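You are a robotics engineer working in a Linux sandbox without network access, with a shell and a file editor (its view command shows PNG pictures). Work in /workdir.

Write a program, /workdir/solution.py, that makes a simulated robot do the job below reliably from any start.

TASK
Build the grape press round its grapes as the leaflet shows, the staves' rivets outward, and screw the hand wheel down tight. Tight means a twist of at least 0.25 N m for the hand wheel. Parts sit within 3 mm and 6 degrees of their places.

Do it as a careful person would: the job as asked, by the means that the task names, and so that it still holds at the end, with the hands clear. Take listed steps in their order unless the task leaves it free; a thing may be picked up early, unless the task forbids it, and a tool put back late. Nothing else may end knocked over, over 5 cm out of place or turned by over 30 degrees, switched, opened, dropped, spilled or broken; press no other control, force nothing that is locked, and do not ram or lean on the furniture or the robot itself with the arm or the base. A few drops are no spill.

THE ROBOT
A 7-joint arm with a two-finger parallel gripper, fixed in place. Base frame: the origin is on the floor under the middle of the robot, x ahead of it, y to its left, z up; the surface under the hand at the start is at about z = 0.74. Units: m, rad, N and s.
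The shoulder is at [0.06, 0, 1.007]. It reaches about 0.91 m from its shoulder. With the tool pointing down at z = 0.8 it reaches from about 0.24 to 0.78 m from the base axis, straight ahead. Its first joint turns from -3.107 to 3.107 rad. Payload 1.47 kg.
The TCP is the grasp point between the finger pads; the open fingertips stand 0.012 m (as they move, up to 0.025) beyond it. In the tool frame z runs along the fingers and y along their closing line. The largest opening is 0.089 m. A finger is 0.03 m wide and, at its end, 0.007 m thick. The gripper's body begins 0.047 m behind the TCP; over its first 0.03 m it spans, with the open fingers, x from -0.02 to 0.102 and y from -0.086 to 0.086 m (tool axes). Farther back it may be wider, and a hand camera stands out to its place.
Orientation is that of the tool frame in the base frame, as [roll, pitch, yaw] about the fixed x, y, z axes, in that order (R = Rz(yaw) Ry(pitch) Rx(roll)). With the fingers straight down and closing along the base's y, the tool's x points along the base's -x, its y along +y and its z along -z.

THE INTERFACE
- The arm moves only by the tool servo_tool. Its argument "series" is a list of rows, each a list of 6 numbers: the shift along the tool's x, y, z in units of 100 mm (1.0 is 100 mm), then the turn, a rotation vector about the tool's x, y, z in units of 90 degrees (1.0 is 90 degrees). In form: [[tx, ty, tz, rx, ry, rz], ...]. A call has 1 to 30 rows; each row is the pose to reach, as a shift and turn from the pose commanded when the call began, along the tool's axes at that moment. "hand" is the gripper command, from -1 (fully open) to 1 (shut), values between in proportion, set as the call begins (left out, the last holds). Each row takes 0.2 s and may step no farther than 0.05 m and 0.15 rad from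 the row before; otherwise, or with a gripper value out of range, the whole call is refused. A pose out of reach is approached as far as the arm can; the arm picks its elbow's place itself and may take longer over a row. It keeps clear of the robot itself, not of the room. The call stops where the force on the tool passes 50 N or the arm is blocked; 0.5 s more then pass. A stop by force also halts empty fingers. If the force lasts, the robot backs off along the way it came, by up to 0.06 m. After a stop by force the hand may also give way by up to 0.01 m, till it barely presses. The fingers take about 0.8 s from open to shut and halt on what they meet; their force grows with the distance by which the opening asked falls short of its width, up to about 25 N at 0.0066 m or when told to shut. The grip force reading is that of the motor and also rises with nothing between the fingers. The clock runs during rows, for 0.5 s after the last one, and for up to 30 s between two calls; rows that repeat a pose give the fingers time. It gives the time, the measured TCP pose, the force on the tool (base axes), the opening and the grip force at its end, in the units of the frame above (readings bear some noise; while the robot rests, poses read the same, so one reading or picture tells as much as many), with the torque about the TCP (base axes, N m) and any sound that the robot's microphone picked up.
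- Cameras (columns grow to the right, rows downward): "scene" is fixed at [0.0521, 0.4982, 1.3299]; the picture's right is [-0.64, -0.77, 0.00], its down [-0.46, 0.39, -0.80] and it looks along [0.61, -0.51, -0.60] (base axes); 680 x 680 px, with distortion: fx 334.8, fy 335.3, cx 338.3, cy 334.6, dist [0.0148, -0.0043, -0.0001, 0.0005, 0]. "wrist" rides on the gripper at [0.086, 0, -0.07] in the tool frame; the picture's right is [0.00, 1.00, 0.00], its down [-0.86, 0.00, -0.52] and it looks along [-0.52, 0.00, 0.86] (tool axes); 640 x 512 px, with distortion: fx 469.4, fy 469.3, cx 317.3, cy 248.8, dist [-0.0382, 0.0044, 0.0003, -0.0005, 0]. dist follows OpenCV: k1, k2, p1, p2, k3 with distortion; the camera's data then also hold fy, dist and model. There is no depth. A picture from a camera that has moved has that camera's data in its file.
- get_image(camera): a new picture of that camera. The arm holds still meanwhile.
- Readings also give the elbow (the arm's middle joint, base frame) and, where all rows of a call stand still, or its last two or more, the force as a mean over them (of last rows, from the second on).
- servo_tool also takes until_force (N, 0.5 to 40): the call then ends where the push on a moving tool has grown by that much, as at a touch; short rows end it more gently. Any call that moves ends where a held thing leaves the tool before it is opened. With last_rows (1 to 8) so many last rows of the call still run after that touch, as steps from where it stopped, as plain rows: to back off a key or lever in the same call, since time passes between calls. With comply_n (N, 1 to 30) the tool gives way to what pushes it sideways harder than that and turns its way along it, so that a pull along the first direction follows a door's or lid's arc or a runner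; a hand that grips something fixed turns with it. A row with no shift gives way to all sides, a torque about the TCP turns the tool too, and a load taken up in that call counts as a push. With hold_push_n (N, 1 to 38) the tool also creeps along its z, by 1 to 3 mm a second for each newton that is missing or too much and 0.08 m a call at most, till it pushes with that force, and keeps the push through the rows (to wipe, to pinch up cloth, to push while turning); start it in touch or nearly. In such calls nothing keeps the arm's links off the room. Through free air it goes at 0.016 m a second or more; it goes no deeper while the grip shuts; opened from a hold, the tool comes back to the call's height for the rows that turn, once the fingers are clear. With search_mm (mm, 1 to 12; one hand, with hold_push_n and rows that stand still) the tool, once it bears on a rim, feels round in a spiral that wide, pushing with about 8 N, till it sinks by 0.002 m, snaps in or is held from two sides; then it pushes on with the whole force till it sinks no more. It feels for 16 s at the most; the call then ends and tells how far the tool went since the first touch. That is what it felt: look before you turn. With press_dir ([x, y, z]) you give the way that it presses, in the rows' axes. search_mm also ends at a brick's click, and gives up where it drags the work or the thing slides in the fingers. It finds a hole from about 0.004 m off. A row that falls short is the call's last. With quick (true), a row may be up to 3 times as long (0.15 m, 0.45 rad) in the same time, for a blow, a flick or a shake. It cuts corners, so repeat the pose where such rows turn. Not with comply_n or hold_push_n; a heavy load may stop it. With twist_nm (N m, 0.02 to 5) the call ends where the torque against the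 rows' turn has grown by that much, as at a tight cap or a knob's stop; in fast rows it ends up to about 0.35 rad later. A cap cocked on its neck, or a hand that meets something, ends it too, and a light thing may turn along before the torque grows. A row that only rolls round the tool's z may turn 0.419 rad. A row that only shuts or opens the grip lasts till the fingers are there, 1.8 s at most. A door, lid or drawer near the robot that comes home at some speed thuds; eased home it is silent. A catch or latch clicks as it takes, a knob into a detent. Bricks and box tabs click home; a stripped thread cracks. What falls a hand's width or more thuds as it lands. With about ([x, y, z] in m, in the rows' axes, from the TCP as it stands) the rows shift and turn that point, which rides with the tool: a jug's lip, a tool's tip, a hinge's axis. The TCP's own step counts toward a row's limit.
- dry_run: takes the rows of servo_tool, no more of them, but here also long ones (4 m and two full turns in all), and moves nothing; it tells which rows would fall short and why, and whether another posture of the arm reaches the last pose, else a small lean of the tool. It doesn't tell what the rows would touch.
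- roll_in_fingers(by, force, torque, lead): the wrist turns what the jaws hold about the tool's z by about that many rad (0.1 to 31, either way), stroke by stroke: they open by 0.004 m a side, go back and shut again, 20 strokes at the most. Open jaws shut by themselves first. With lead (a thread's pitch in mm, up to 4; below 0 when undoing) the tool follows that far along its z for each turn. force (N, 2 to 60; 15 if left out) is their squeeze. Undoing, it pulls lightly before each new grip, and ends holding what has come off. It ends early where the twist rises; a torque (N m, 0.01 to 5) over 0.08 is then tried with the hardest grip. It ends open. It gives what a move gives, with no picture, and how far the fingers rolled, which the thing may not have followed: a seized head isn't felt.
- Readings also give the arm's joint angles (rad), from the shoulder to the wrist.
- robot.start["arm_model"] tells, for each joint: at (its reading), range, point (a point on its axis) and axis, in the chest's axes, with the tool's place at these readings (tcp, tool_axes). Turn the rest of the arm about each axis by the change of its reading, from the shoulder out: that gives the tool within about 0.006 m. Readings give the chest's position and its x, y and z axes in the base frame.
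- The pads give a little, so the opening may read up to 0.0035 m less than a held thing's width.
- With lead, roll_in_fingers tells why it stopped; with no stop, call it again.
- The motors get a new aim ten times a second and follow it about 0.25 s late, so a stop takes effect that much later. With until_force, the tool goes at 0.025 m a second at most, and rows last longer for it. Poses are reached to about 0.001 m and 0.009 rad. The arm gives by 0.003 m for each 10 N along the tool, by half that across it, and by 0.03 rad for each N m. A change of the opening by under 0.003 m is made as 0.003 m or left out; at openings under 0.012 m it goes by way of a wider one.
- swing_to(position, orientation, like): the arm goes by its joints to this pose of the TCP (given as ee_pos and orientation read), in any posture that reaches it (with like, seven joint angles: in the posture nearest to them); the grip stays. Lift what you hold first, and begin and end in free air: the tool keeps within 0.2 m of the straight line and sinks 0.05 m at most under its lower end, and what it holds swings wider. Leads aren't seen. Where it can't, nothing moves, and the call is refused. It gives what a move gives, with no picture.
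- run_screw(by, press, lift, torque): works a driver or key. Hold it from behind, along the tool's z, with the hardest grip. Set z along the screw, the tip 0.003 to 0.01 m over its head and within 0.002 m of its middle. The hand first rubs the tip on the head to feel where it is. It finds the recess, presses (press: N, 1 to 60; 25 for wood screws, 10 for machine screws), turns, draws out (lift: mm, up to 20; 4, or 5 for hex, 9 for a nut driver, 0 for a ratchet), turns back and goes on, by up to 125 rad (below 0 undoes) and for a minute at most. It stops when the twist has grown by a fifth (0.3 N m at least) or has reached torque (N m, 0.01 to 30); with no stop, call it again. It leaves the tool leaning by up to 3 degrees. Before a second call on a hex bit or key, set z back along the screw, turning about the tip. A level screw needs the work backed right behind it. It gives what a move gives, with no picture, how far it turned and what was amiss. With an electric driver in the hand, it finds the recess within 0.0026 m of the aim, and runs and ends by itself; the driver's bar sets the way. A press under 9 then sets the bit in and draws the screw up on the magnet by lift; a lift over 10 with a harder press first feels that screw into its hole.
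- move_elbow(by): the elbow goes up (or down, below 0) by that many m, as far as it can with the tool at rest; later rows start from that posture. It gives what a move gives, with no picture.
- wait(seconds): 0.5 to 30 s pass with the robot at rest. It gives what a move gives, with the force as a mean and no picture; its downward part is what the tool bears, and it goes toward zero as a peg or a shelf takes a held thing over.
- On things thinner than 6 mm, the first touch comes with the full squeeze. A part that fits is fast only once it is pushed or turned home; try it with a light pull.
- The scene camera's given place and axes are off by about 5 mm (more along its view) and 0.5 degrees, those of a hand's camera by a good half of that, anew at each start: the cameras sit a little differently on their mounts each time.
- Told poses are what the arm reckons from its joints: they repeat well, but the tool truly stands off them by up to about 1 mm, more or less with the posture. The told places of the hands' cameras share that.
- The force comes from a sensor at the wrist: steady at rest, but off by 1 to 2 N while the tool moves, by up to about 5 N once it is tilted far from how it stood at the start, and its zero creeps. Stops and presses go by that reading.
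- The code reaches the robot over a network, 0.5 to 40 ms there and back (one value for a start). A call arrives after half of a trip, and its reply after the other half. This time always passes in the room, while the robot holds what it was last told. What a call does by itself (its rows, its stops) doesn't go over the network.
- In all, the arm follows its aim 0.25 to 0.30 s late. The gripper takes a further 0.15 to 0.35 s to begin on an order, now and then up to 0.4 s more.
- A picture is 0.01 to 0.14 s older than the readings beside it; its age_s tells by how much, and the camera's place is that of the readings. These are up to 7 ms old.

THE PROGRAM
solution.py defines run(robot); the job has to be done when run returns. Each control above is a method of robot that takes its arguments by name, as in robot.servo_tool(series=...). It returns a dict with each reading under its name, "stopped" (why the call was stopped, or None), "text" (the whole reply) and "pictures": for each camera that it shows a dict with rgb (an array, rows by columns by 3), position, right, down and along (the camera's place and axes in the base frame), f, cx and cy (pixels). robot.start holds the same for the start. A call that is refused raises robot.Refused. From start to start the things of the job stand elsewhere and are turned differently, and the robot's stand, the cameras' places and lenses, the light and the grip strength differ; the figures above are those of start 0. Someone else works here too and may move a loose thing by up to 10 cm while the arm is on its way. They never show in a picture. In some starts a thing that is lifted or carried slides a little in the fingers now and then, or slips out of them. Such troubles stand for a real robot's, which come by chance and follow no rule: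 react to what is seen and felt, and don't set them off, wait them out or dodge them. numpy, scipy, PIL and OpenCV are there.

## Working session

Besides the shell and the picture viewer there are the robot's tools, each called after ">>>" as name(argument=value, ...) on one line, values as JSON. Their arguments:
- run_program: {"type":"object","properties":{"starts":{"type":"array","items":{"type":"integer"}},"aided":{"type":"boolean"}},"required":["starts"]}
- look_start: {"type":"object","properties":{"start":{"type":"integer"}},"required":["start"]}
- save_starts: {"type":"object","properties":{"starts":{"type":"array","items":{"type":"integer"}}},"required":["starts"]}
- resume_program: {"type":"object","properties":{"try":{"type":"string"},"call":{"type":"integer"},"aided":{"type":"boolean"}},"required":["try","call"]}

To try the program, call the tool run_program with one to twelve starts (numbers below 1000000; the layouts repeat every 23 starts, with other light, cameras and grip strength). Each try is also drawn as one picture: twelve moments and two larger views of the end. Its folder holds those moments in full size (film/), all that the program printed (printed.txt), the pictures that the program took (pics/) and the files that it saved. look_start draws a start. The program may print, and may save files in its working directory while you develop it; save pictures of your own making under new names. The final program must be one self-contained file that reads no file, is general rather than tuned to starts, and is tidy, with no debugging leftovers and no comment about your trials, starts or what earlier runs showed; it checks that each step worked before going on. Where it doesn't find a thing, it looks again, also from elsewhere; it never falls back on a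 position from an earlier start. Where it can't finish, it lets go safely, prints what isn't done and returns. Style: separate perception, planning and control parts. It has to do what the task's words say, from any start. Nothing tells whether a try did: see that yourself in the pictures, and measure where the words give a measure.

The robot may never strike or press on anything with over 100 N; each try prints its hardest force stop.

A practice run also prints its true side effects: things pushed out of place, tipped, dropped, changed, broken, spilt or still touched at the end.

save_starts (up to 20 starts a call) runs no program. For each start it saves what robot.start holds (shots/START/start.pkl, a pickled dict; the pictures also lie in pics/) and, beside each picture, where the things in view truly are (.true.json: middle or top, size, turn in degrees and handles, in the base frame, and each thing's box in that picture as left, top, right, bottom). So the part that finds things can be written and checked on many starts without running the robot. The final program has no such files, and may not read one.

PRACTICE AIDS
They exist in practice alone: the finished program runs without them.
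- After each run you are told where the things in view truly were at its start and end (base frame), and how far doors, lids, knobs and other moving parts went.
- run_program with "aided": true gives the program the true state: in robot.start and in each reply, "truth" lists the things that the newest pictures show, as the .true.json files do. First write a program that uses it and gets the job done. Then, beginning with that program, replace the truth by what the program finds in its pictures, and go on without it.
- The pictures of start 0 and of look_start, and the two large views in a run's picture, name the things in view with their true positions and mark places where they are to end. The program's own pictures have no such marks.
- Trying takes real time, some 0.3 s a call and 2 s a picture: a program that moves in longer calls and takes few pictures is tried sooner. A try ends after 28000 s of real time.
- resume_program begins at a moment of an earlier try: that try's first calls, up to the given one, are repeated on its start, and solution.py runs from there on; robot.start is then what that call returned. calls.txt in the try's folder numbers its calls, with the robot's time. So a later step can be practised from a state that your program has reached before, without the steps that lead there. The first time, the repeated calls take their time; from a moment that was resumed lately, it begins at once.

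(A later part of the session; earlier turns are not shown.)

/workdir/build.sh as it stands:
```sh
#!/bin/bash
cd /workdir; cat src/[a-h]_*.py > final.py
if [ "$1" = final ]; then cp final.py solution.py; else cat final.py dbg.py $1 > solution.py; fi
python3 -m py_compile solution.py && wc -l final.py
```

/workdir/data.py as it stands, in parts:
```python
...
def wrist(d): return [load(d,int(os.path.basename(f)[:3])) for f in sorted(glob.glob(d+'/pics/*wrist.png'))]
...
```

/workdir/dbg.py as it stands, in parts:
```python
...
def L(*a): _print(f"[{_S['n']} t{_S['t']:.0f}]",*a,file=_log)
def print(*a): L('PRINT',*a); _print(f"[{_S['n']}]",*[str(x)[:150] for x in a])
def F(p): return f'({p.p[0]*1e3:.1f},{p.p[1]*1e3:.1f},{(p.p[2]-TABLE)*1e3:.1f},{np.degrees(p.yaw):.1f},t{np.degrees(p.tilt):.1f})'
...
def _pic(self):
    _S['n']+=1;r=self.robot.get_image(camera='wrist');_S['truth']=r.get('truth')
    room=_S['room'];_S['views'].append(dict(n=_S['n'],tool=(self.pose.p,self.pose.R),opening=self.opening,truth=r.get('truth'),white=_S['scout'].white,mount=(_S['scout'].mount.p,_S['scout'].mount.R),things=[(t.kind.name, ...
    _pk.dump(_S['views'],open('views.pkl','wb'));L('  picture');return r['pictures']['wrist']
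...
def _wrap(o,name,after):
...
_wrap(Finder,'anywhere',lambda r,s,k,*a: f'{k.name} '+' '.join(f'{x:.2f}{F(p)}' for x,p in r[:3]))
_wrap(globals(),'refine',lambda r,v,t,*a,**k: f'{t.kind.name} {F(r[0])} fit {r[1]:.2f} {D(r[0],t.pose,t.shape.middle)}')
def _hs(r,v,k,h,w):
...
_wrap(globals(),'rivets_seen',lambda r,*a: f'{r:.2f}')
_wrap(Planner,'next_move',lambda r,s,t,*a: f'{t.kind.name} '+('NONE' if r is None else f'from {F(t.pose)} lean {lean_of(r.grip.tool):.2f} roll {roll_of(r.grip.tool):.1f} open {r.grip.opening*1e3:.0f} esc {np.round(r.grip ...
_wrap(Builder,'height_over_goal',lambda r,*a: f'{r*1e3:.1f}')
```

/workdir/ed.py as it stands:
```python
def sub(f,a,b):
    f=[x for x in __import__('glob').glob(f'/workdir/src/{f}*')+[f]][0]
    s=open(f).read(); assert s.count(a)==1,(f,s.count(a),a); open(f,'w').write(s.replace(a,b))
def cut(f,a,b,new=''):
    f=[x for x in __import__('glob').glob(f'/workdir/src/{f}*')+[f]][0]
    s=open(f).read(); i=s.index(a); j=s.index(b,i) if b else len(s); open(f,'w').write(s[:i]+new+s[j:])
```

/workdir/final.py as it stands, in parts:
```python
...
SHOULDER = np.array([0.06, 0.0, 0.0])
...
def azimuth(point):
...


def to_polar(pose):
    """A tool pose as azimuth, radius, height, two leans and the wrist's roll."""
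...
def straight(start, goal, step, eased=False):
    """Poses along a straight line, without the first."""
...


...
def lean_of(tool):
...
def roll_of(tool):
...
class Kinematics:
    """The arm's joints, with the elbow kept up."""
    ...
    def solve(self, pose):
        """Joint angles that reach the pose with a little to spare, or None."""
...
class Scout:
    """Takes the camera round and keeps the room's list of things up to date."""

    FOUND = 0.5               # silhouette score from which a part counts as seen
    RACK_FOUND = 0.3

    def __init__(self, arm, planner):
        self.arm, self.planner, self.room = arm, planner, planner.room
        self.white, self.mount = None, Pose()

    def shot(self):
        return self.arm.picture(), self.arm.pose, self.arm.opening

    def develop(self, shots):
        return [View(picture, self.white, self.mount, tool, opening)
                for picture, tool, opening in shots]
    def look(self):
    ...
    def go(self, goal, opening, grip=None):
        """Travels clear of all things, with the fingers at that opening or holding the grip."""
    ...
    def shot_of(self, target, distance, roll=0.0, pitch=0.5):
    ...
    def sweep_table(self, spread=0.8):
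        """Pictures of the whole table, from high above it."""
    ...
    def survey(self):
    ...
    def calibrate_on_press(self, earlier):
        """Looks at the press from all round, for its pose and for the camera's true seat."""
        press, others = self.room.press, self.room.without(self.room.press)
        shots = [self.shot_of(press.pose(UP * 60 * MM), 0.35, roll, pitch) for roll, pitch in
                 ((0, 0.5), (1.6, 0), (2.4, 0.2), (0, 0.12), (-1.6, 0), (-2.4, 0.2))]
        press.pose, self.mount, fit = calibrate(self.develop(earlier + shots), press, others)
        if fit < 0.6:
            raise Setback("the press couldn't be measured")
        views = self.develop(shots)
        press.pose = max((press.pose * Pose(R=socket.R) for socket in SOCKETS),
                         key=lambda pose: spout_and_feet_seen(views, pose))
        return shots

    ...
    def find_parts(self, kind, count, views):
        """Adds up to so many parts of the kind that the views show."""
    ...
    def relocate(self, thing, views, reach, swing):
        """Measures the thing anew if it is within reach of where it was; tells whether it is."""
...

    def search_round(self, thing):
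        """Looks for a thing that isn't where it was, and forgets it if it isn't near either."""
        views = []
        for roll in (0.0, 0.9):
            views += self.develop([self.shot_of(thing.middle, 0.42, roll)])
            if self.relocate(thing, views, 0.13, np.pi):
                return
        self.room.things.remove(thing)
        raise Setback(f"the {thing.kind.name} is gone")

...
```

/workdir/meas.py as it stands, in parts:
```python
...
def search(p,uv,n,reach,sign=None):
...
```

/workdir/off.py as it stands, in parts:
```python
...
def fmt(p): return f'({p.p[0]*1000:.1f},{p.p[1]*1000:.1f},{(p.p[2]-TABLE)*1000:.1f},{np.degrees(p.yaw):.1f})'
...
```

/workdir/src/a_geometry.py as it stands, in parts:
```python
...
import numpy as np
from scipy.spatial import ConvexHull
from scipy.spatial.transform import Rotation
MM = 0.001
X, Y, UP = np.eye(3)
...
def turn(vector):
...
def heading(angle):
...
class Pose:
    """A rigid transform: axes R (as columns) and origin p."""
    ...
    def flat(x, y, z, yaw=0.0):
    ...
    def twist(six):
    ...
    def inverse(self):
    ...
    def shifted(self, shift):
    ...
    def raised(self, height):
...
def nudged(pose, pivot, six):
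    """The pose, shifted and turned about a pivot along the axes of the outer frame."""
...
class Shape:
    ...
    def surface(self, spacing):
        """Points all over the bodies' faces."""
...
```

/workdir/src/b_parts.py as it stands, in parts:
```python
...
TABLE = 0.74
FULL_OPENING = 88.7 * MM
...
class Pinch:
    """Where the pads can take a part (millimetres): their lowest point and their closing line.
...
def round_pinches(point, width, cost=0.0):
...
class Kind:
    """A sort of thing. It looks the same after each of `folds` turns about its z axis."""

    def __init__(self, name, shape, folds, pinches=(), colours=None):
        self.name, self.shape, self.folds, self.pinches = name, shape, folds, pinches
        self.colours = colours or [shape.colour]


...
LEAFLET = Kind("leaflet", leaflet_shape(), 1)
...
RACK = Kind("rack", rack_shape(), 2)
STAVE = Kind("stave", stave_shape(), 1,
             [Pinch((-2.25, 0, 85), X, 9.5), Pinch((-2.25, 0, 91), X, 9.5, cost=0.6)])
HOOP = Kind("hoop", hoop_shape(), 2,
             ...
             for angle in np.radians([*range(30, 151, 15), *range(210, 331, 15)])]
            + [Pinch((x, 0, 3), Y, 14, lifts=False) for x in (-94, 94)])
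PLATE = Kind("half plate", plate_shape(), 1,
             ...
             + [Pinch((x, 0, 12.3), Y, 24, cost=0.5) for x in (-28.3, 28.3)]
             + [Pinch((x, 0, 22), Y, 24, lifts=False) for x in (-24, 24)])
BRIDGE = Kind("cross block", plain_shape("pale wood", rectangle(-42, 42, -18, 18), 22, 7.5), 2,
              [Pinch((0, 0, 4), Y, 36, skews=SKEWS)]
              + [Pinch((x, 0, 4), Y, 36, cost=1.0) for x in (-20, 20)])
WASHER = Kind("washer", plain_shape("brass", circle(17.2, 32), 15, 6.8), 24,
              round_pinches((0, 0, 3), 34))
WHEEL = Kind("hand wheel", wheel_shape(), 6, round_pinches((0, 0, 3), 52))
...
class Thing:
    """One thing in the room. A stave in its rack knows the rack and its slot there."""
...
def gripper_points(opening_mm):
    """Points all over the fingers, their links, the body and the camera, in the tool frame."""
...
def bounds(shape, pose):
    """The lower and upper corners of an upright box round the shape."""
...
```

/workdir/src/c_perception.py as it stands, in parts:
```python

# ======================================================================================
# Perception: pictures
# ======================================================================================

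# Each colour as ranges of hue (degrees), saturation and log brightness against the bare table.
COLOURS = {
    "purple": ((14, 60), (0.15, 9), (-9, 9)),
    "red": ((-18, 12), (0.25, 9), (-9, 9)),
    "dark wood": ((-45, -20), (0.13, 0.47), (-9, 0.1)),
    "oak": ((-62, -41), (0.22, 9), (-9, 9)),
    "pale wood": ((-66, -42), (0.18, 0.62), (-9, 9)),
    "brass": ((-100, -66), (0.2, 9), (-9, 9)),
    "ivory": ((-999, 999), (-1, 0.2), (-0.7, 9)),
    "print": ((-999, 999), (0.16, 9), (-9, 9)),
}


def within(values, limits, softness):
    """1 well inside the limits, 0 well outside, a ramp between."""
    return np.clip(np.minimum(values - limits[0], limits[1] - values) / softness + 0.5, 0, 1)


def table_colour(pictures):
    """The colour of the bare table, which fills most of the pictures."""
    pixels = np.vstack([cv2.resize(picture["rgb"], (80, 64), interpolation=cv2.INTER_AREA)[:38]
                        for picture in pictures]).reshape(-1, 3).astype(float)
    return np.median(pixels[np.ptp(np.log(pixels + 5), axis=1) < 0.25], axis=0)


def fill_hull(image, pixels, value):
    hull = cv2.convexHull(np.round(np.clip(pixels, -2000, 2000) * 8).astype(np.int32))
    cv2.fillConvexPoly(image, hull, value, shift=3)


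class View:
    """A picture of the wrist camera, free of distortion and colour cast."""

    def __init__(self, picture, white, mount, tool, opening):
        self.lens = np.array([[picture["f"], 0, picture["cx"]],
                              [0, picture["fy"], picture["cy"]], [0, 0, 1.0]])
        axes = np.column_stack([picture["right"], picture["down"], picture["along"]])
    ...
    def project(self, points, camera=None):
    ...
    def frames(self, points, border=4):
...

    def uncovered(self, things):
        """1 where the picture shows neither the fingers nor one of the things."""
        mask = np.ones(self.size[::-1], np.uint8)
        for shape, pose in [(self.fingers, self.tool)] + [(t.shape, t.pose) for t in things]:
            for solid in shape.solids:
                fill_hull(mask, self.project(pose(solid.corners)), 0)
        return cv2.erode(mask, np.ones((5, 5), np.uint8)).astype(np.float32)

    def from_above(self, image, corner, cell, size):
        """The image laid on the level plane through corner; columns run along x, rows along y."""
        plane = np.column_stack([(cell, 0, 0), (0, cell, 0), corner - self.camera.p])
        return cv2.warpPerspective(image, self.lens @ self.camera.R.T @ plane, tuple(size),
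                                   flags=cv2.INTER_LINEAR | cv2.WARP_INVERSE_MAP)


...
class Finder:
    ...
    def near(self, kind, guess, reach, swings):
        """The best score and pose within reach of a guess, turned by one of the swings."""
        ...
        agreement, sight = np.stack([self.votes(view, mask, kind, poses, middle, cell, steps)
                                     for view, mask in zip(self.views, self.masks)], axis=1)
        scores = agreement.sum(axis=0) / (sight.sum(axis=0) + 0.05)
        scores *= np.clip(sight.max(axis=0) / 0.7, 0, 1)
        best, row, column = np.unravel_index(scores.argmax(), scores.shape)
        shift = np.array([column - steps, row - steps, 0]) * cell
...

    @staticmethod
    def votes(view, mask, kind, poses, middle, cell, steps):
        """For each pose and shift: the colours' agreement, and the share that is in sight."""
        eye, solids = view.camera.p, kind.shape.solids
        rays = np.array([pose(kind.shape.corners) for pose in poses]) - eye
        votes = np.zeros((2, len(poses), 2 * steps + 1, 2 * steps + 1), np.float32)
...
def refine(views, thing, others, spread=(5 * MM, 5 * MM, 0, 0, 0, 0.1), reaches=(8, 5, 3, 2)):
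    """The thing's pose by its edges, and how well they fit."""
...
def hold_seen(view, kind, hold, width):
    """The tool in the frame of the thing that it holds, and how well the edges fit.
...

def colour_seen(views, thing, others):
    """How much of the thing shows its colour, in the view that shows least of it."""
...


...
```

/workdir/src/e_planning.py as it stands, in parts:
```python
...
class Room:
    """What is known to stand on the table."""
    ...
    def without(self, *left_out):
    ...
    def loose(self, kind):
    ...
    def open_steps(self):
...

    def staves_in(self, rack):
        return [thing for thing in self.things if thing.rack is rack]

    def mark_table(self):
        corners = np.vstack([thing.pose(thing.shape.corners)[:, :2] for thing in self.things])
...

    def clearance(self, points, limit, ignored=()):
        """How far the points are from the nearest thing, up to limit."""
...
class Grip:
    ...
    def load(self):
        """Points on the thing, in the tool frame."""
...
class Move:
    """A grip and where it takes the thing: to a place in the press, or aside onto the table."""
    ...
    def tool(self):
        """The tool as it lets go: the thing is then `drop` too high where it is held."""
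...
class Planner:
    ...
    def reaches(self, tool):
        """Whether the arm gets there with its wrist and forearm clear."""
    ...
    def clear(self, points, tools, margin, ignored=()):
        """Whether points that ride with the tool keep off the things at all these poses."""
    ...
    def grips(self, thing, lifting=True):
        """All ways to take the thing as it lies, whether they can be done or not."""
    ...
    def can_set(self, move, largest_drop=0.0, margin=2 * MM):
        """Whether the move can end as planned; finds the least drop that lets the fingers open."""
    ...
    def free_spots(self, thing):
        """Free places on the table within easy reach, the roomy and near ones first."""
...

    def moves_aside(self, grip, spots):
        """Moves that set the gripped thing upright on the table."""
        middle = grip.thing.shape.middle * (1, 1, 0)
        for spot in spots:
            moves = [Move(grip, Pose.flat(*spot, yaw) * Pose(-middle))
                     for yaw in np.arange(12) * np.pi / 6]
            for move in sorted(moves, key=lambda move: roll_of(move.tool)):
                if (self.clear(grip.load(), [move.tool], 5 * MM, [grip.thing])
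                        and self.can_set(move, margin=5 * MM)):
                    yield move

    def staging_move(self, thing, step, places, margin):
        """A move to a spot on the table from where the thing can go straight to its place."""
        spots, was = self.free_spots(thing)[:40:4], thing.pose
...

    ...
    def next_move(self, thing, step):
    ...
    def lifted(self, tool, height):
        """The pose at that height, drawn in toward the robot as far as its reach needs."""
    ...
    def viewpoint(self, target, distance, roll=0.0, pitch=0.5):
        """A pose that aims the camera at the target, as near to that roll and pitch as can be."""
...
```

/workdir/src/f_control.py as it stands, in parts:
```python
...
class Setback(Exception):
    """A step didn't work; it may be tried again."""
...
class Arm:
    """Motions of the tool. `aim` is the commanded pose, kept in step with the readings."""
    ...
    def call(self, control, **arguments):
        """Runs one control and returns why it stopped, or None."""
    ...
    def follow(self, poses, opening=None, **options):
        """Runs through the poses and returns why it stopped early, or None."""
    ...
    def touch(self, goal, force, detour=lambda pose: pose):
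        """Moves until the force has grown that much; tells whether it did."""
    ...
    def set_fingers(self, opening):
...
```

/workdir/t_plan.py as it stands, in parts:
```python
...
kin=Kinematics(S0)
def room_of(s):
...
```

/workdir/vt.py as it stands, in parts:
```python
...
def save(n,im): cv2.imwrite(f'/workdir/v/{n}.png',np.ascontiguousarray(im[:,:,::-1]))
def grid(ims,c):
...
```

```bash
cd /workdir && cat > /tmp/e.py <<'EOF'
from ed import *
# ---- parts
sub('b','''    """A sort of thing. It looks the same after each of `folds` turns about its z axis."""

    def __init__(self, name, shape, folds, pinches=(), colours=None):
        self.name, self.shape, self.folds, self.pinches = name, shape, folds, pinches
        self.colours = colours or [shape.colour]
''','''    """A sort of thing. It is the same after each of `folds` turns about its z axis, and after
    each of `rolls` turns about its x axis. It may be set aside with one of `ups` upward."""

    def __init__(self, name, shape, folds, pinches=(), rolls=1, ups=(UP,), colours=None):
        self.name, self.shape, self.folds, self.pinches = name, shape, folds, pinches
        self.rolls, self.ups, self.colours = rolls, ups, colours or [shape.colour]

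    def rolled(self, pose, turning):
        """The pose after a turn about the thing's own middle and axes."""
        return pose * nudged(Pose(), self.shape.middle, np.r_[0, 0, 0, turning])

    def right_side_up(self, pose):
        return max((self.rolled(pose, X * k * 2 * np.pi / self.rolls) for k in range(self.rolls)),
                   key=lambda same: same.R[2, 2])

    def resting(self, up):
        """The pose in which it rests over the origin with that axis upward."""
        axes = turn(np.cross(up, UP) * np.pi / 2)
        return Pose(UP * (np.abs(up) @ self.shape.half_size) - axes @ self.shape.middle, axes)
''')
sub('b','''             [Pinch((-2.25, 0, 85), X, 9.5), Pinch((-2.25, 0, 91), X, 9.5, cost=0.6)])''','''             [Pinch((-2.25, 0, 85), X, 9.5), Pinch((-2.25, 0, 91), X, 9.5, cost=0.6),
              Pinch((0, 0, 86), Y, 23, cost=2.0)]
             + [Pinch((-4 * side, 0, z), Y, width, up=X * side)
                for side in (1, -1) for z, width in ((98, 23), (60, 26), (30, 26))]
             + [Pinch((x, -8 * side, z), X, width, up=Y * side)
                for side in (1, -1) for x, z, width in ((-2.25, 98, 9.5), (0, 45, 14))],
             ups=(X, -X, UP))''')
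sub('b','''for x in (-94, 94)])''','''for x in (-94, 94)], rolls=2)''')
sub('b','''for x in (-24, 24)])''','''for x in (-24, 24)], rolls=4)''')
sub('b','''for x in (-20, 20)])''','''for x in (-20, 20)], rolls=2)''')
sub('b','''round_pinches((0, 0, 3), 34))''','''round_pinches((0, 0, 3), 34), rolls=2)''')
# ---- perception
sub('c','''    def from_above(self''','''    def depths(self, things):
        """How far away the things are at each pixel."""
        depths = np.full(self.size[::-1] // 2, 9.0, np.float32)
        for thing in things:
            points = thing.pose(thing.shape.surface(3 * MM))
            points = points[self.frames(points, 0)]
            columns, rows = (self.project(points) / 2).astype(int).T
            np.minimum.at(depths, (rows, columns), np.linalg.norm(points - self.camera.p, axis=1))
        depths = cv2.morphologyEx(depths, cv2.MORPH_OPEN, np.ones((5, 5), np.uint8))
        return cv2.resize(depths, tuple(self.size.tolist()), interpolation=cv2.INTER_NEAREST)

    def from_above(self''')
sub('c','''    def uncovered(self, things):
        """1 where the picture shows neither the fingers nor one of the things."""
        mask = np.ones(self.size[::-1], np.uint8)
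        for shape, pose in [(self.fingers, self.tool)] + [(t.shape, t.pose) for t in things]:
            for solid in shape.solids:
                fill_hull(mask, self.project(pose(solid.corners)), 0)''','''    def uncovered(self, things, colours=None):
        """1 where the picture shows neither the fingers nor a part of the things in those colours."""
        mask = np.ones(self.size[::-1], np.uint8)
        for shape, pose in [(self.fingers, self.tool)] + [(t.shape, t.pose) for t in things]:
            for solid in shape.solids:
                if not (colours and solid.colour) or solid.colour in colours:
                    fill_hull(mask, self.project(pose(solid.corners)), 0)''')
sub('c','''    "print": ((-999, 999), (0.16, 9), (-9, 9)),
}
''','''    "print": ((-999, 999), (0.16, 9), (-9, 9)),
}
LOOKS_LIKE = {"oak": "pale wood", "pale wood": "oak"}
''')
sub('c','''def colour_seen(views, thing, others):''','''def colour_seen(views, thing, others):''')
open('src/c_perception.py','a').write('''

# ======================================================================================
# Perception: finding a thing that lies anyhow
# ======================================================================================

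class Carving:
    """A box of cells over the table; a cell counts where all views show a colour that no known
    thing explains, and counts against where a view sees through it."""

    HEIGHT = 0.21

    def __init__(self, views, known, kind, centre, reach, cell):
        self.views, self.known, self.kind, self.cell = views, known, kind, cell
        self.low = np.array([centre[0] - reach, centre[1] - reach, TABLE - cell / 2])
        size = (np.array([2 * reach, 2 * reach, self.HEIGHT]) / cell).astype(int)
        self.points = self.low + np.indices(size).reshape(3, -1).T * cell
        votes, sight = np.sum([self.votes(view, kind.colours[0]) for view in views], axis=0)
        self.field = np.where(sight > 0, votes / (sight + 1.5), -0.3).reshape(size)
        self.field[:, :, 0] = -2

    def votes(self, view, colour):
        share = view.share(colour)
        strange = view.uncovered(self.known, [colour, LOOKS_LIKE.get(colour)])
        depths = view.depths(self.known) * view.uncovered([])
        pixels = view.project(self.points).round().astype(int).clip(0, view.size - 1).T[::-1]
        shown = view.frames(self.points) & (np.linalg.norm(self.points - view.camera.p, axis=1)
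                                            < depths[tuple(pixels)] + 2 * MM)
        return np.array([(share * strange - 2 * (1 - share))[tuple(pixels)] * shown, shown])

    def brightest(self):
        """The spot with most of the colour, and how much that is."""
        blurred = ndimage.gaussian_filter(self.field.clip(0), 10 * MM / self.cell)
        return self.points[blurred.argmax()], float(blurred.max())

    def scores(self, middles, axes):
        core = self.kind.shape.core[:120] - self.kind.shape.middle
        cells = (middles[:, None] + core @ axes.transpose(0, 2, 1) - self.low) / self.cell
        values = ndimage.map_coordinates(self.field, cells.reshape(-1, 3).T, order=1, cval=-2)
        return values.reshape(len(middles), -1).mean(axis=1) - (middles[:, 2] - TABLE) / 2

    def rough_poses(self, count=4000, kept=40, trials=30):
        """Poses that fill the counting cells, best first, by random search."""
        shape, random = self.kind.shape, np.random.default_rng(0)
        chances = self.field.clip(0).ravel() ** 2 + 1e-12
        seeds = random.choice(self.points, count, p=chances / chances.sum())
        faces = Rotation.create_group("O")[random.integers(24, size=count)]
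        axes = (turn(random.normal(size=(count, 3)) * (1, 1, 9) * random.choice([0.1, 0.6], (count, 1))
                     * (1, 1, 9)) @ faces.as_matrix())
        middles = seeds - np.einsum("nij,nj->ni", axes, random.choice(shape.core - shape.middle, count))
        best = np.argsort(-self.scores(middles, axes))[:kept]
        middles, axes = middles[best], axes[best]
        for stride in np.geomspace(12 * MM, 1 * MM, 30):
            steps = random.normal(size=(kept, trials, 6)) * stride * (random.random((kept, trials, 6)) < 0.5)
            steps[:, 0] = 0
            middles = (middles[:, None] + steps[..., :3]).reshape(-1, 3)
            axes = turn(steps[..., 3:].reshape(-1, 3) * 1.5 / shape.radius) @ axes.repeat(trials, axis=0)
            scores = self.scores(middles, axes).reshape(kept, trials)
            best = np.arange(kept) * trials + scores.argmax(axis=1)
            middles, axes = middles[best], axes[best]
        return [Pose(middles[k] - axes[k] @ shape.middle, axes[k])
                for k in np.argsort(-scores.max(axis=1))]

    def best_pose(self):
        """The pose whose edges fit best, whichever way round it lies, and how well they fit."""
        kind, starts = self.kind, []
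        for pose in self.rough_poses():
            for turning in (0 * X, np.pi * X, np.pi * Y, np.pi * UP):
                start = kind.right_side_up(kind.rolled(pose, turning))
                if len(starts) < 24 and not any(near(start, other, 6 * MM, 0.25) for other in starts):
                    starts.append(start)
        spread = (4 * MM, 4 * MM, 4 * MM, 0.15, 0.15, 0.15)
        finds = [refine(self.views, Thing(kind, start), self.known, spread, (12, 8, 5, 3, 2, 2))
                 for start in starts]
        return max(finds, key=lambda find: find[1])
''')
sub('c','''random.normal(size=(count, 3)) * (1, 1, 9) * random.choice([0.1, 0.6], (count, 1))
                     * (1, 1, 9)) @ faces.as_matrix())''','''random.normal(size=(count, 3)) * random.choice([0.05, 0.5], (count, 1)))
                @ turn(np.outer(random.uniform(0, 2 * np.pi, count), UP)) @ faces.as_matrix())''')
sub('a','from scipy.spatial import ConvexHull','from scipy import ndimage\nfrom scipy.spatial import ConvexHull')
# ---- planning
cut('e','    def moves_aside(','    def staging_move','''    def moves_aside(self, grip, spots):
        """Moves that set the gripped thing down on the table."""
        kind = grip.thing.kind
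        for spot, up in product(spots, kind.ups):
            moves = [Move(grip, Pose.flat(*spot, yaw) * kind.resting(up))
                     for yaw in np.arange(12) * np.pi / 6]
            for move in sorted(moves, key=lambda move: roll_of(move.tool)):
                if (lean_of(move.tool) < 1.0
                        and self.clear(grip.load(), [move.tool], 5 * MM, [grip.thing])
                        and self.can_set(move, margin=5 * MM)):
                    yield move

''')
sub('e','''    def staves_in(self, rack):''','''    def move_press(self, pose):
        shift = pose * self.press.pose.inverse()
        for thing in self.things:
            if thing.place or thing is self.press:
                thing.pose = shift * thing.pose

    def staves_in(self, rack):''')
# ---- scout
cut('g','    def search_round(',None,'''    def views_round(self, spot, angles=ALL_ROUND, distance=0.35):
        return self.develop([self.shot_of(spot, distance, *angle) for angle in angles])

    def confirm(self, thing):
        """Takes a picture from here, and tells whether the thing is about where it was."""
        views, others = [self.look()], self.room.without(thing)
        if thing.rack or self.room.on_table(thing):
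            if not self.relocate(thing, views, 10 * MM, 0.1):
                return False
        return colour_seen(views, thing, others) > self.PRESENT

    def find_moved(self, thing):
        """Looks for a thing that has been pushed about on the table; tells whether it is found."""
        views = self.views_round(thing.middle, self.ALL_ROUND[:2], 0.42)
        return (self.relocate(thing, views, 0.13, np.pi)
                and colour_seen(views, thing, self.room.without(thing)) > self.PRESENT)

    def find_fallen(self, thing, spot):
        """Looks all round the spot for a thing that may lie anyhow; tells whether it is found."""
        others = self.room.without(thing)
        for _ in range(2):
            views = self.views_round(spot)
            carving = Carving(views, others, thing.kind, spot, 0.17, 3 * MM)
            pose, fit = carving.best_pose()
            found = Thing(thing.kind, pose)
            if fit > 0.25 and colour_seen(views, found, others) > self.PRESENT:
                thing.pose, thing.rack = pose, None
                return True
            spot, _ = carving.brightest()
        return False

    def search_table(self, kind):
        """Looks over the whole table for one more part of the kind."""
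        self.go(self.planner.viewpoint(self.room.press.middle, 0.42), FULL_OPENING)
        views = self.develop(self.sweep_table())
        self.find_parts(kind, 1, views)
        if not self.room.loose(kind):
            spot, _ = Carving(views, self.room.things, kind, (0.55, 0), 0.65, 8 * MM).brightest()
            thing = Thing(kind, Pose(spot))
            if not self.find_fallen(thing, spot):
                raise Setback(f"no {kind.name} was found")
            self.room.things.append(thing)

    def press_seen(self, view, held):
        """Follows the press if it has been nudged; tells whether it is about where it was."""
        press = self.room.press
        pose, fit = refine([view], press, self.room.without(press, held) + [held],
                           (3 * MM, 3 * MM, 0, 0, 0, 0.02), (10, 6, 4, 2, 2))
        if fit > 0.45 and not near(pose, press.pose, 1.5 * MM, 0.02):
            self.room.move_press(pose)
        return fit > 0.45

    def seat_seen(self, thing):
        """Whether a part that was just let go sits in its place; else its pose is measured."""
        others, goal = self.room.without(thing), thing.pose
        views = [self.look()]
        for more in (self.ALL_ROUND[1:5:3], ()):
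            pose, fit = refine(views, thing, others, (3 * MM, 3 * MM, 0, 0, 0, 0.05), (14, 10, 6, 4, 2, 2))
            coloured = colour_seen(views, thing, others) > self.PRESENT
            true = near(Pose(pose(thing.shape.middle), pose.R), Pose(thing.middle, goal.R), 2.2 * MM, 0.07)
            if coloured and (thing.kind is STAVE or (fit > 0.3 and true)):
                return True
            views += self.views_round(thing.middle, more, 0.27)
        if coloured and fit > 0.3:
            thing.pose = pose
        else:
            self.find_fallen(thing, thing.middle)
        return False
''')
sub('g','''    RACK_FOUND = 0.3
''','''    RACK_FOUND = 0.3
    PRESENT = 0.55            # share of a part that has to show its colour
    ALL_ROUND = ((0, 0.5), (1.6, 0), (2.4, 0.2), (0, 0.12), (-1.6, 0), (-2.4, 0.2))   # roll, pitch
''')
sub('g','''0.35, roll, pitch) for roll, pitch in
                 ((0, 0.5), (1.6, 0), (2.4, 0.2), (0, 0.12), (-1.6, 0), (-2.4, 0.2))]''','''0.35, *angle) for angle in self.ALL_ROUND]''')
sub('e','''    def mark_table(self):''','''    @staticmethod
    def on_table(thing):
        return bounds(thing.shape, thing.pose)[0][2] < TABLE + 3 * MM

    def mark_table(self):''')
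EOF
python3 /tmp/e.py
cat > src/h_job.py <<'EOF'


# ======================================================================================
# Control: the job
# ======================================================================================

class Builder:
    TOUCH = 5.0               # N
    TIGHT = 0.4               # N m
    PROBES = ((0, 0), (0, 2), (0, -2), (2, 0), (-2, 0))       # mm along the part's x and y

    def __init__(self, robot):
        self.arm, self.room = Arm(robot), Room()
        self.planner = Planner(Kinematics(robot.start), self.room)
        self.scout = Scout(self.arm, self.planner)
        self.grip = None      # on the part that is being handled

    def build(self):
        """Works through the leaflet until it is done, or nothing more comes of trying."""
        self.scout.survey()
        fruitless, best = 0, 0
        while self.room.open_steps() and fruitless < 10:
            step = self.room.open_steps()[0]
            try:
                self.advance(step)
            except Setback as setback:
                print(f"{step.kind.name}: {setback}")
                self.recover()
            placed = sum(thing.place is not None for thing in self.room.things)
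            fruitless, best = 0 if placed > best else fruitless + 1, max(best, placed)

    def advance(self, step):
        """Moves one part to its place, or to a spot from where it can go there."""
        self.grip = None
        if not self.room.loose(step.kind):
            self.scout.search_table(step.kind)
        move = self.approach(step)
        self.pinch(move.grip)
        if move.shove:
            self.arm.touch(move.tool, 15.0)
        else:
            self.lift(move.grip)
            if move.place is None:
                return self.set_aside(move)
            self.set_in(move, step)
        if step.kind is WHEEL:
            self.screw_down()
        self.let_go(move)
        if not self.scout.seat_seen(move.grip.thing):
            raise Setback("it doesn't sit in its place yet")
        move.grip.thing.place = move.place

    def recover(self):
        """Frees the hand, and finds the part again."""
        grip = self.grip
        if grip is None:
            return
        grip.thing.failed_holds.append(grip.hold)
        try:
            if self.arm.holding:
                spots = self.planner.free_spots(grip.thing)
                for move in islice(self.planner.moves_aside(grip, spots), 1):
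                    return self.set_aside(move)
        except Setback as setback:
            print(f"{grip.thing.kind.name}: {setback}")
        thing, spot = grip.thing, (self.arm.pose * grip.hold.inverse())(grip.thing.shape.middle)
        try:
            self.let_go_here()
            if thing.rack or self.room.on_table(thing):
                if self.scout.find_moved(thing):
                    return
            self.room.things.remove(thing)
            if self.scout.find_fallen(thing, np.array([*spot[:2], TABLE + 40 * MM])):
                self.room.things.append(thing)
        except Setback as setback:
            print(f"{thing.kind.name}: {setback}")

    def let_go_here(self):
        """Lowers what the fingers may hold until it rests, opens them and rises."""
        if self.arm.holding:
            self.arm.touch(Pose((*self.arm.pose.p[:2], TABLE), self.arm.pose.R), self.TOUCH)
        self.arm.set_fingers(min(self.arm.opening + 8 * MM, FULL_OPENING))
        self.arm.follow(straight(self.arm.pose, self.arm.pose.raised(60 * MM), 20 * MM))

    # ---- taking a part

    def choose(self, step):
        """The next move: strays first, then the parts nearest to the robot."""
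        for thing in sorted(self.room.loose(step.kind), key=lambda part: (
                part.rack is not None, np.linalg.norm((part.middle - SHOULDER)[:2]))):
            move = self.planner.next_move(thing, step)
            if move:
                return move
        raise Setback("no grip was found")

    def approach(self, step):
        """Hovers over a part until a fresh picture bears out the plan; returns the move."""
        move, seen = self.choose(step), False
        for _ in range(5):
            grip, thing = move.grip, move.grip.thing
            hover = self.planner.hover(grip.tool, gripper_points(round(grip.opening / MM)), 70 * MM)
            if seen and hover and near(hover, self.arm.pose, 12 * MM, 0.3):
                return move
            self.scout.go(hover, grip.opening)
            seen = self.scout.confirm(thing)
            if not (seen or self.scout.find_moved(thing) or self.scout.find_fallen(thing, thing.middle)):
                self.room.things.remove(thing)
                raise Setback("it is gone")
            move = self.planner.next_move(thing, step) or self.choose(step)
        raise Setback("it doesn't lie still")

    def pinch(self, grip):
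        arm, thing, self.grip = self.arm, grip.thing, grip
        above = grip.tool.raised(thing.pose(thing.shape.corners)[:, 2].max() + 8 * MM
                                 - grip.tool(gripper_points(round(grip.opening / MM)))[:, 2].min())
        arm.move(above, grip.opening)
        if arm.touch(grip.tool, self.TOUCH) and arm.pose.p[2] > grip.tool.p[2] + 1.5 * MM:
            raise Setback("the fingers met something on their way down")
        arm.set_fingers(0.0)
        if abs(arm.opening - grip.width) > 3.5 * MM:
            raise Setback(f"the fingers closed to {arm.opening / MM:.0f} mm")
        grip.hold = grip.hold * grip.tool.inverse() * arm.pose

    def lift(self, grip):
        """Raises the part a little, and puts it back if it doesn't come along as it should."""
        arm, thing = self.arm, grip.thing
        arm.holding, start, width = True, arm.aim, arm.opening
        rack, thing.rack, thing.pose = thing.rack, None, thing.pose.raised(20 * MM)
        if np.any(grip.escape):
            arm.move(arm.pose.raised(2 * MM))
            arm.move(arm.pose.shifted(grip.escape))
        caught = arm.touch(arm.pose.raised(22 * MM), 15.0)
        if caught or abs(arm.opening - width) > 1.2 * MM:
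            arm.touch(start, self.TOUCH)
            arm.holding, thing.rack, thing.pose = False, rack, thing.pose.raised(-20 * MM)
            raise Setback("it is caught" if caught else "it slid in the fingers")

    # ---- setting it down

    def carry(self, move, least):
        """Takes the part to over its goal, and sees how it sits in the fingers."""
        grip = move.grip
        points = np.vstack([grip.load(), gripper_points(round(grip.width / MM))])
        self.scout.go(self.planner.hover(move.tool, points, least, [grip.thing]), grip.width, grip)
        view = self.scout.look()
        grip.hold, _ = hold_seen(view, grip.thing.kind, grip.hold, grip.width)
        grip.thing.pose = view.tool * grip.hold.inverse()
        return view

    def lower(self, move, step=None, probe=(0, 0)):
        """Lines the part up and lowers it till it touches; returns how far over its goal that is."""
        def lead_in(pose):
            over_entry = (pose.p[2] - move.tool.p[2] - step.entry) / MM
            return pose.shifted(move.goal.R @ X * step.lead_in
                                * np.interp(over_entry, (-25, -8, 8, 25), (0, 1, 1, 0)))

        goal = move.tool.shifted(move.goal.R @ (*probe, 0) * MM).raised(0 if move.drop else -6 * MM)
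        self.arm.move(Pose((*goal.p[:2], max(self.arm.aim.p[2], goal.p[2])), goal.R))
        touched = self.arm.touch(goal, self.TOUCH, *([lead_in] if step else []))
        if not (touched or move.drop):
            raise Setback("it found nothing to rest on")
        return self.arm.pose.p[2] - move.tool.p[2]

    def let_go(self, move):
        self.arm.set_fingers(max(move.grip.release, self.arm.opening))
        move.grip.thing.pose, self.grip = move.goal, None
        self.arm.move(self.planner.lifted(self.arm.pose, self.arm.pose.p[2] + 90 * MM))

    def set_aside(self, move):
        self.carry(move, 30 * MM)
        self.lower(move)
        self.let_go(move)

    def set_in(self, move, step):
        """Lowers the part into its place; where it bears on a rim, tries again a little aside."""
        thing = move.grip.thing
        for probe in self.PROBES:
            local = self.room.press.pose.inverse() * move.goal
            view = self.carry(move, max(step.entry - move.drop, 0) + 12 * MM)
            if not self.scout.press_seen(view, thing):
                raise Setback("the press isn't where it was")
            move.goal = self.room.press.pose * local
            if not self.planner.can_set(move, step.drop + 4 * MM, 2.3 * MM if step.tipped else MM):
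                raise Setback("it sits askew in the fingers")
            left = self.lower(move, step, probe)
            if left < 2.5 * MM or (step.kind is WHEEL and left < step.entry + 1 * MM):
                return
            if step.kind is STAVE and left < step.entry - move.drop - 1 * MM:
                self.arm.set_fingers(move.grip.release)
                self.arm.touch(move.tool, self.TOUCH)
                return
            self.arm.move(self.arm.pose.raised(10 * MM))
        raise Setback("it doesn't go in")

    def screw_down(self):
        """Spins the wheel down its thread, then feels that it takes the twist."""
        for _ in range(6):
            self.arm.holding = False
            self.arm.call("roll_in_fingers", by=12.6, lead=2, torque=self.TIGHT, force=20)
            if self.arm.reading["fingers rolled"] < 12:
                break


def run(robot):
    builder = Builder(robot)
    try:
        builder.build()
    except Setback as setback:
        print(setback)
    missing = [step.kind.name for step in builder.room.open_steps()]
    print(f"Not done: {', '.join(missing)}." if missing else "The press is built and tight.")
EOF
python3 - <<'EOF'
from ed import *
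sub('dbg.py','t.built_in','t.place is not None')
sub('dbg.py',"_wrap(Builder,'height_over_goal',lambda r,*a: f'{r*1e3:.1f}')","""_wrap(Builder,'lower',lambda r,*a: f'left {r*1e3:.1f}')
_wrap(globals(),'colour_seen',lambda r,v,t,o: r<0.85 and f'{t.kind.name} {r:.2f}')
_wrap(Carving,'best_pose',lambda r,s: f'{s.kind.name} {F(r[0])} fit {r[1]:.2f}')""")
sub('dbg.py',"""lambda r,v,t,*a,**k: f'{t.kind.name} {F(r[0])}""","""lambda r,v,t,*a,**k: len(v)!=6 and f'{t.kind.name} {F(r[0])}""")
sub('dbg.py','''{"ASIDE" if r.place is None else ""}''','''{"ASIDE" if r.place is None else "SHOVE" if r.shove else ""}''')
EOF
./build.sh; cat t_plan.py
```

```text
1937 final.py
from off import *
import sys
exec(compile(open('/workdir/src/e_planning.py').read(),'e_planning','exec'))
from start0model import S0
kin=Kinematics(S0)
def room_of(s):
    white,m,known=world(s);room=Room()
    for k in known:
        if k.kind.name=='full rack':
            r=room.add(RACK,k.pose)
            for sl in RACK_SLOTS: room.add(STAVE,k.pose*sl,rack=r,slot=sl)
        else: room.things.append(k)
    room.press=room.things[0];room.mark_table();return room
if __name__=='__main__':
  for s in map(int,sys.argv[1:]):
    room=room_of(s);pl=Planner(kin,room);t0=time.time();out=f'{s}:';at=Pose((.5,0,1.1),tool_axes(0))
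    for step in STEPS:
        places=list(step.places);out+=' '+step.kind.name[:5]
        while places:
            th=min(room.loose(step.kind),key=lambda t:np.linalg.norm((t.middle-SHOULDER)[:2]));t=time.time()
            mv=pl.next_move(th,step,places)
            if mv is None: out+=' FAIL';break
            g=mv.grip;tag=''
            if lean_of(g.tool)>0.01: tag+=f'p{lean_of(g.tool):.2f}'
            if g.opening-g.width>0.019: tag+='skew'
            if np.any(g.escape): tag+=f'esc{np.linalg.norm(g.escape)*1e3:.0f}'
            if mv.drop: tag+=f'd{mv.drop*1e3:.0f}'
            if mv.place is None: tag+='ASIDE'
            pts=gripper_points(round(g.opening/MM));h=pl.hover(g.tool,pts,0.06)
            if h is None or pl.route(at,h,pts) is None: tag+='NOROUTE1'
            pts=np.vstack([g.load(),gripper_points(round(g.width/MM))]);h=pl.hover(mv.tool,pts,0.02,[th])
            if h is None or pl.route(g.tool.shifted(g.escape).raised(.04),h,pts,[th]) is None: tag+='NOROUTE2'
            at=h or at;th.pose=mv.goal;th.rack=None
            if mv.place is not None: places.remove(mv.place);th.built_in=True
            if time.time()-t>5: tag+=f'({time.time()-t:.0f}s)'
            out+=' '+tag if tag else '.'
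    print(out,f'{time.time()-t0:.0f}s',flush=True)
```

```bash
cd /workdir
python3 - <<'EOF'
from ed import *
sub('t_plan.py','pl.next_move(th,step,places)','pl.next_move(th,step)')
sub('t_plan.py','th.built_in=True','th.place=mv.place')
EOF
export OMP_NUM_THREADS=1; (timeout 550 python3 t_plan.py $(seq 25 2 47) > /tmp/a.txt 2>&1 & timeout 550 python3 t_plan.py $(seq 26 2 47) > /tmp/b.txt 2>&1; wait); sort /tmp/a.txt /tmp/b.txt | sed 's/stave\.*/S/; s/ hoop/ H/; s/ half / P/; s/ dark / D/; s/ cross/ C/; s/ washe/ W/; s/ hand / Wh/; s/p0.12d1[01]/-/g'
```

```text
25: S H d30 P p0.12. D - - C p0.24 W. Wh. 4s
26: S H d30 P p0.12 p0.12 D - - C p0.12 W. Wh. 5s
27: S H d30 P. p0.12 D - - C. W. Wh p0.12ASIDE. 4s
28: S p0.12 p0.12 p0.66d9 H d30 P p0.12. D - - C p0.66ASIDE. W. Wh. 6s
29: S H d30 P p0.12 p0.12 D - - C. W. Wh. 4s
30: S H d30 P. p0.12 D - - C. W. Wh. 5s
31: S p0.12 H d30 P p0.12. D - - C. W. Wh. 5s
32: S H d30 P p0.12. D - p0.66skewASIDE - C. W. Wh FAIL 7s
33: S H d30 P p0.12. D - - C. W. Wh. 5s
34: S H d30 P. p0.52 D - - C. W p0.24 Wh p0.24ASIDE. 6s
35: S H d30 P.. D - - C. W. Wh. 4s
36: S H d30 P p0.12esc40 p0.12 D - - C. W. Wh. 4s
37: S H d30 P p0.12esc24 p0.12 D - - C. W. Wh p0.24ASIDE. 5s
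38: S H d30 P.. D - - C. W. Wh. 4s
39: S H d30 P p0.12. D - p0.24skewASIDE - C. W. Wh. 6s
40: S H d30 P.. D - - C. W. Wh. 4s
41: S H d30 P.. D - - C. W. Wh. 3s
42: S H d30 P p0.12 p0.12 D - - C. W. Wh p0.12ASIDE. 4s
43: S H d30 P p0.12esc12. D - - C. W. Wh p0.24ASIDE. 4s
44: S p0.12 p0.12 H d30 P p0.12 p0.12 D - p0.52skewASIDE - C p0.52skew W. Wh p0.12ASIDE. 5s
45: S H d30 P.. D - - C. W p0.24 Wh p0.24ASIDE. 4s
46: S H d30 P. p0.12 D - - C. W. Wh p0.52ASIDE. 4s
47: S p0.12 H d30 P p0.12. D - - C. W p0.12 Wh p0.66ASIDE. 4s
```

```bash
cd /workdir && cat > v3.py <<'EOF'
from t_plan import *
room=room_of(32);pl=Planner(kin,room)
for t in room.things:
    if t.kind is not STAVE: print(t.kind.name,fmt(t.pose))
w=room.loose(WHEEL)[0];L=room.loose(LEAFLET)[0]
print('wheel in leaflet',L.pose.inverse()(w.pose.p),'shoulder in leaflet',L.pose.inverse()(SHOULDER),'r',np.linalg.norm((w.pose.p-SHOULDER)[:2]),'az',azimuth(w.pose.p))
room.things=[room.press,w,L]
import collections
C=collections.Counter()
for g in pl.grips(w):
    ik=kin.solve(g.tool) is not None
    if not ik: continue
    print(f'lean {lean_of(g.tool):.2f} roll {to_polar(g.tool)[5]:.2f}','links',pl.reaches(g.tool),'up',pl.reaches(g.tool.raised(.04)),'clr %.1f'%(1e3*min(room.clearance(g.tool.raised(h)(gripper_points(round(g.opening/MM))),.05,[w]) for h in (0,.025,.07,.1))))
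EOF
python3 v3.py; python3 - <<'EOF'
from vt import *
ims=[load('runs/015_start32',n)['rgb'] for n in sorted(int(f[-13:-10]) for f in __import__('glob').glob('runs/015_start32/pics/*wrist.png'))[1:10]]
save('a',grid([cv2.resize(i,(480,384)) for i in ims],3))
EOF
```

```text
press (600.0,-0.4,0.0,0.0)
leaflet (794.3,-11.9,-0.0,2.9)
rack (692.6,-164.8,0.0,-95.8)
rack (651.4,174.9,0.0,102.0)
hoop (486.0,260.8,0.0,92.1)
half plate (432.3,-195.7,-0.0,170.2)
half plate (509.1,-354.6,-0.0,-109.4)
cross block (656.9,-368.4,-0.0,120.2)
dark block (502.3,-257.3,-0.0,119.0)
dark block (799.9,-304.8,0.0,72.7)
hand wheel (877.6,260.0,-0.0,15.7)
washer (559.1,492.9,-0.0,8.6)
wheel in leaflet [ 0.0968  0.2674 -0.    ] shoulder in leaflet [-0.7328  0.0486 -0.74  ] r 0.8579546235569137 az 0.30788769518860254
lean 0.80 roll -0.03 links True up True clr -28.5
lean 0.80 roll 0.23 links True up True clr -33.7
lean 0.80 roll -0.30 links True up True clr -18.5
lean 0.92 roll -0.03 links True up True clr -29.6
lean 0.92 roll 0.23 links True up True clr -36.3
lean 0.92 roll -0.30 links True up True clr -17.8
lean 0.92 roll 0.50 links True up True clr -41.5
```

View /workdir/v/a.png

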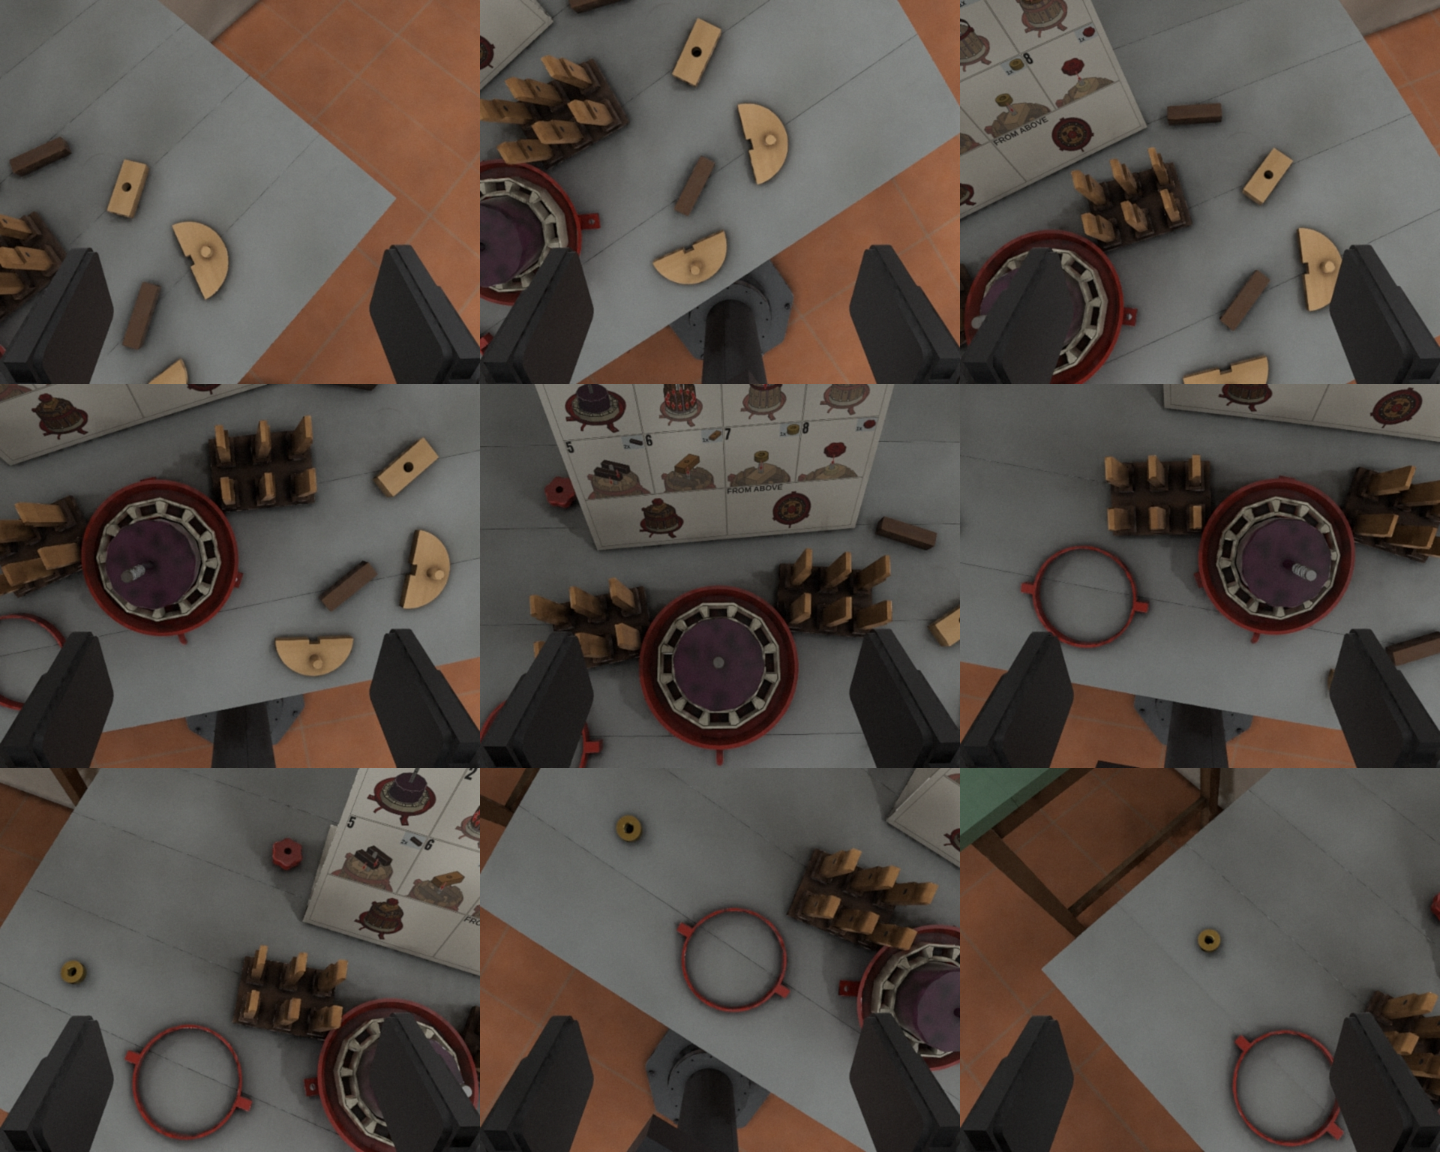

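```bash
cd /workdir && cat > v3.py <<'EOF'
from t_plan import *
room=room_of(32);pl=Planner(kin,room)
w=room.loose(WHEEL)[0];L=room.loose(LEAFLET)[0]
room.things=[room.press,w,L]+room.loose(RACK)
pl.PITCHES=(0.92,1.05,1.15,1.25)
for g in pl.grips(w):
    ik=kin.solve(g.tool) is not None
    if not ik or to_polar(g.tool)[5]>-.2: continue
    print(f'lean {lean_of(g.tool):.2f} roll {to_polar(g.tool)[5]:.2f}','links',pl.reaches(g.tool),'up',pl.reaches(g.tool.raised(.04)),['%.1f'%(1e3*min(room.clearance(g.tool.raised(h)(gripper_points(o)),.05,[w]) for h in (0,.025,.07,.1))) for o in (70,62)],'table %.1f'%((g.tool(gripper_points(52))[:,2].min()-TABLE)*1e3),kin.solve(g.tool).round(2))
print(kin.low,kin.high)
EOF
python3 v3.py
```

```text
lean 0.92 roll -0.30 links True up True ['-17.8', '-14.3'] table 3.0 [ 0.3   1.38  0.    0.73 -1.07  0.26  1.24]
lean 1.05 roll -0.30 links True up True ['-15.3', '-14.0'] table 3.0 [ 0.3   1.37  0.    0.74 -1.6   0.25  1.74]
lean 1.05 roll -0.57 links True up True ['-1.6', '-0.2'] table 3.0 [ 0.39  1.46  0.    0.59 -1.35  0.56  1.67]
lean 1.15 roll -0.30 links True up True ['-14.3', '-13.7'] table 3.0 [ 0.31  1.36  0.    0.76 -1.96  0.3   2.1 ]
lean 1.15 roll -0.57 links True up True ['0.7', '1.3'] table 3.0 [ 0.4   1.44  0.    0.65 -1.59  0.59  1.89]
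lean 1.25 roll -0.30 links False up True ['-15.5', '-13.5'] table 3.0 [ 0.34  1.35  0.    0.82 -2.24  0.4   2.38]
lean 1.25 roll -0.57 links False up True ['1.4', '2.8'] table 3.0 [ 0.42  1.44  0.    0.69 -1.78  0.65  2.08]
[-2.9543 -1.9246 -2.9543  0.0476 -2.9543 -1.5581 -2.9543] [2.9543 1.9595 2.9543 3.0591 2.9543 3.0067 2.9543]
```

```bash
cd /workdir && cat > v3.py <<'EOF'
from t_plan import *
room=room_of(32);pl=Planner(kin,room)
w=room.loose(WHEEL)[0];L=room.loose(LEAFLET)[0]
room.things=[room.press,w,L]+room.loose(RACK)
pl.PITCHES=(1.05,1.15,1.2)
WHEEL.pinches=[Pinch((0,0,3),heading(k*np.pi/72),52) for k in range(72)]
for g in sorted(pl.grips(w),key=lambda g:(round(lean_of(g.tool),2),-to_polar(g.tool)[5])):
    ik=kin.solve(g.tool) is not None
    if not ik or to_polar(g.tool)[5]>-.5: continue
    print(f'lean {lean_of(g.tool):.2f} roll {to_polar(g.tool)[5]:.2f}','links',pl.reaches(g.tool),'up',pl.reaches(g.tool.raised(.04)),['%.1f'%(1e3*min(room.clearance(g.tool.raised(h)(gripper_points(o)),.05,[w]) for h in (0,.025,.07,.1))) for o in (70,62)],kin.solve(g.tool).round(2))
EOF
python3 v3.py
```

```text
lean 1.05 roll -0.52 links True up True ['-3.9', '-2.8'] [ 0.38  1.42  0.    0.66 -1.41  0.5   1.7 ]
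lean 1.05 roll -0.57 links True up True ['-1.6', '-0.2'] [ 0.39  1.46  0.    0.59 -1.35  0.56  1.67]
lean 1.05 roll -0.61 links True up True ['1.0', '2.5'] [ 0.41  1.52  0.    0.5  -1.28  0.62  1.62]
lean 1.15 roll -0.52 links True up True ['-1.8', '-1.1'] [ 0.39  1.41  0.    0.7  -1.65  0.54  1.93]
lean 1.15 roll -0.57 links True up True ['0.7', '1.3'] [ 0.4   1.44  0.    0.65 -1.59  0.59  1.89]
lean 1.15 roll -0.61 links True up True ['2.8', '4.2'] [ 0.42  1.49  0.    0.58 -1.52  0.64  1.84]
lean 1.15 roll -0.66 links True up True ['5.8', '7.3'] [ 0.44  1.58  0.    0.43 -1.42  0.7   1.75]
lean 1.20 roll -0.52 links False up True ['-1.5', '-0.5'] [ 0.4   1.41  0.    0.72 -1.76  0.57  2.04]
lean 1.20 roll -0.57 links False up True ['1.5', '2.1'] [ 0.41  1.44  0.    0.67 -1.69  0.61  1.99]
lean 1.20 roll -0.61 links False up True ['3.6', '5.1'] [ 0.43  1.48  0.    0.6  -1.62  0.66  1.94]
lean 1.20 roll -0.66 links True up True ['6.7', '8.2'] [ 0.44  1.56  0.    0.47 -1.52  0.72  1.85]
```

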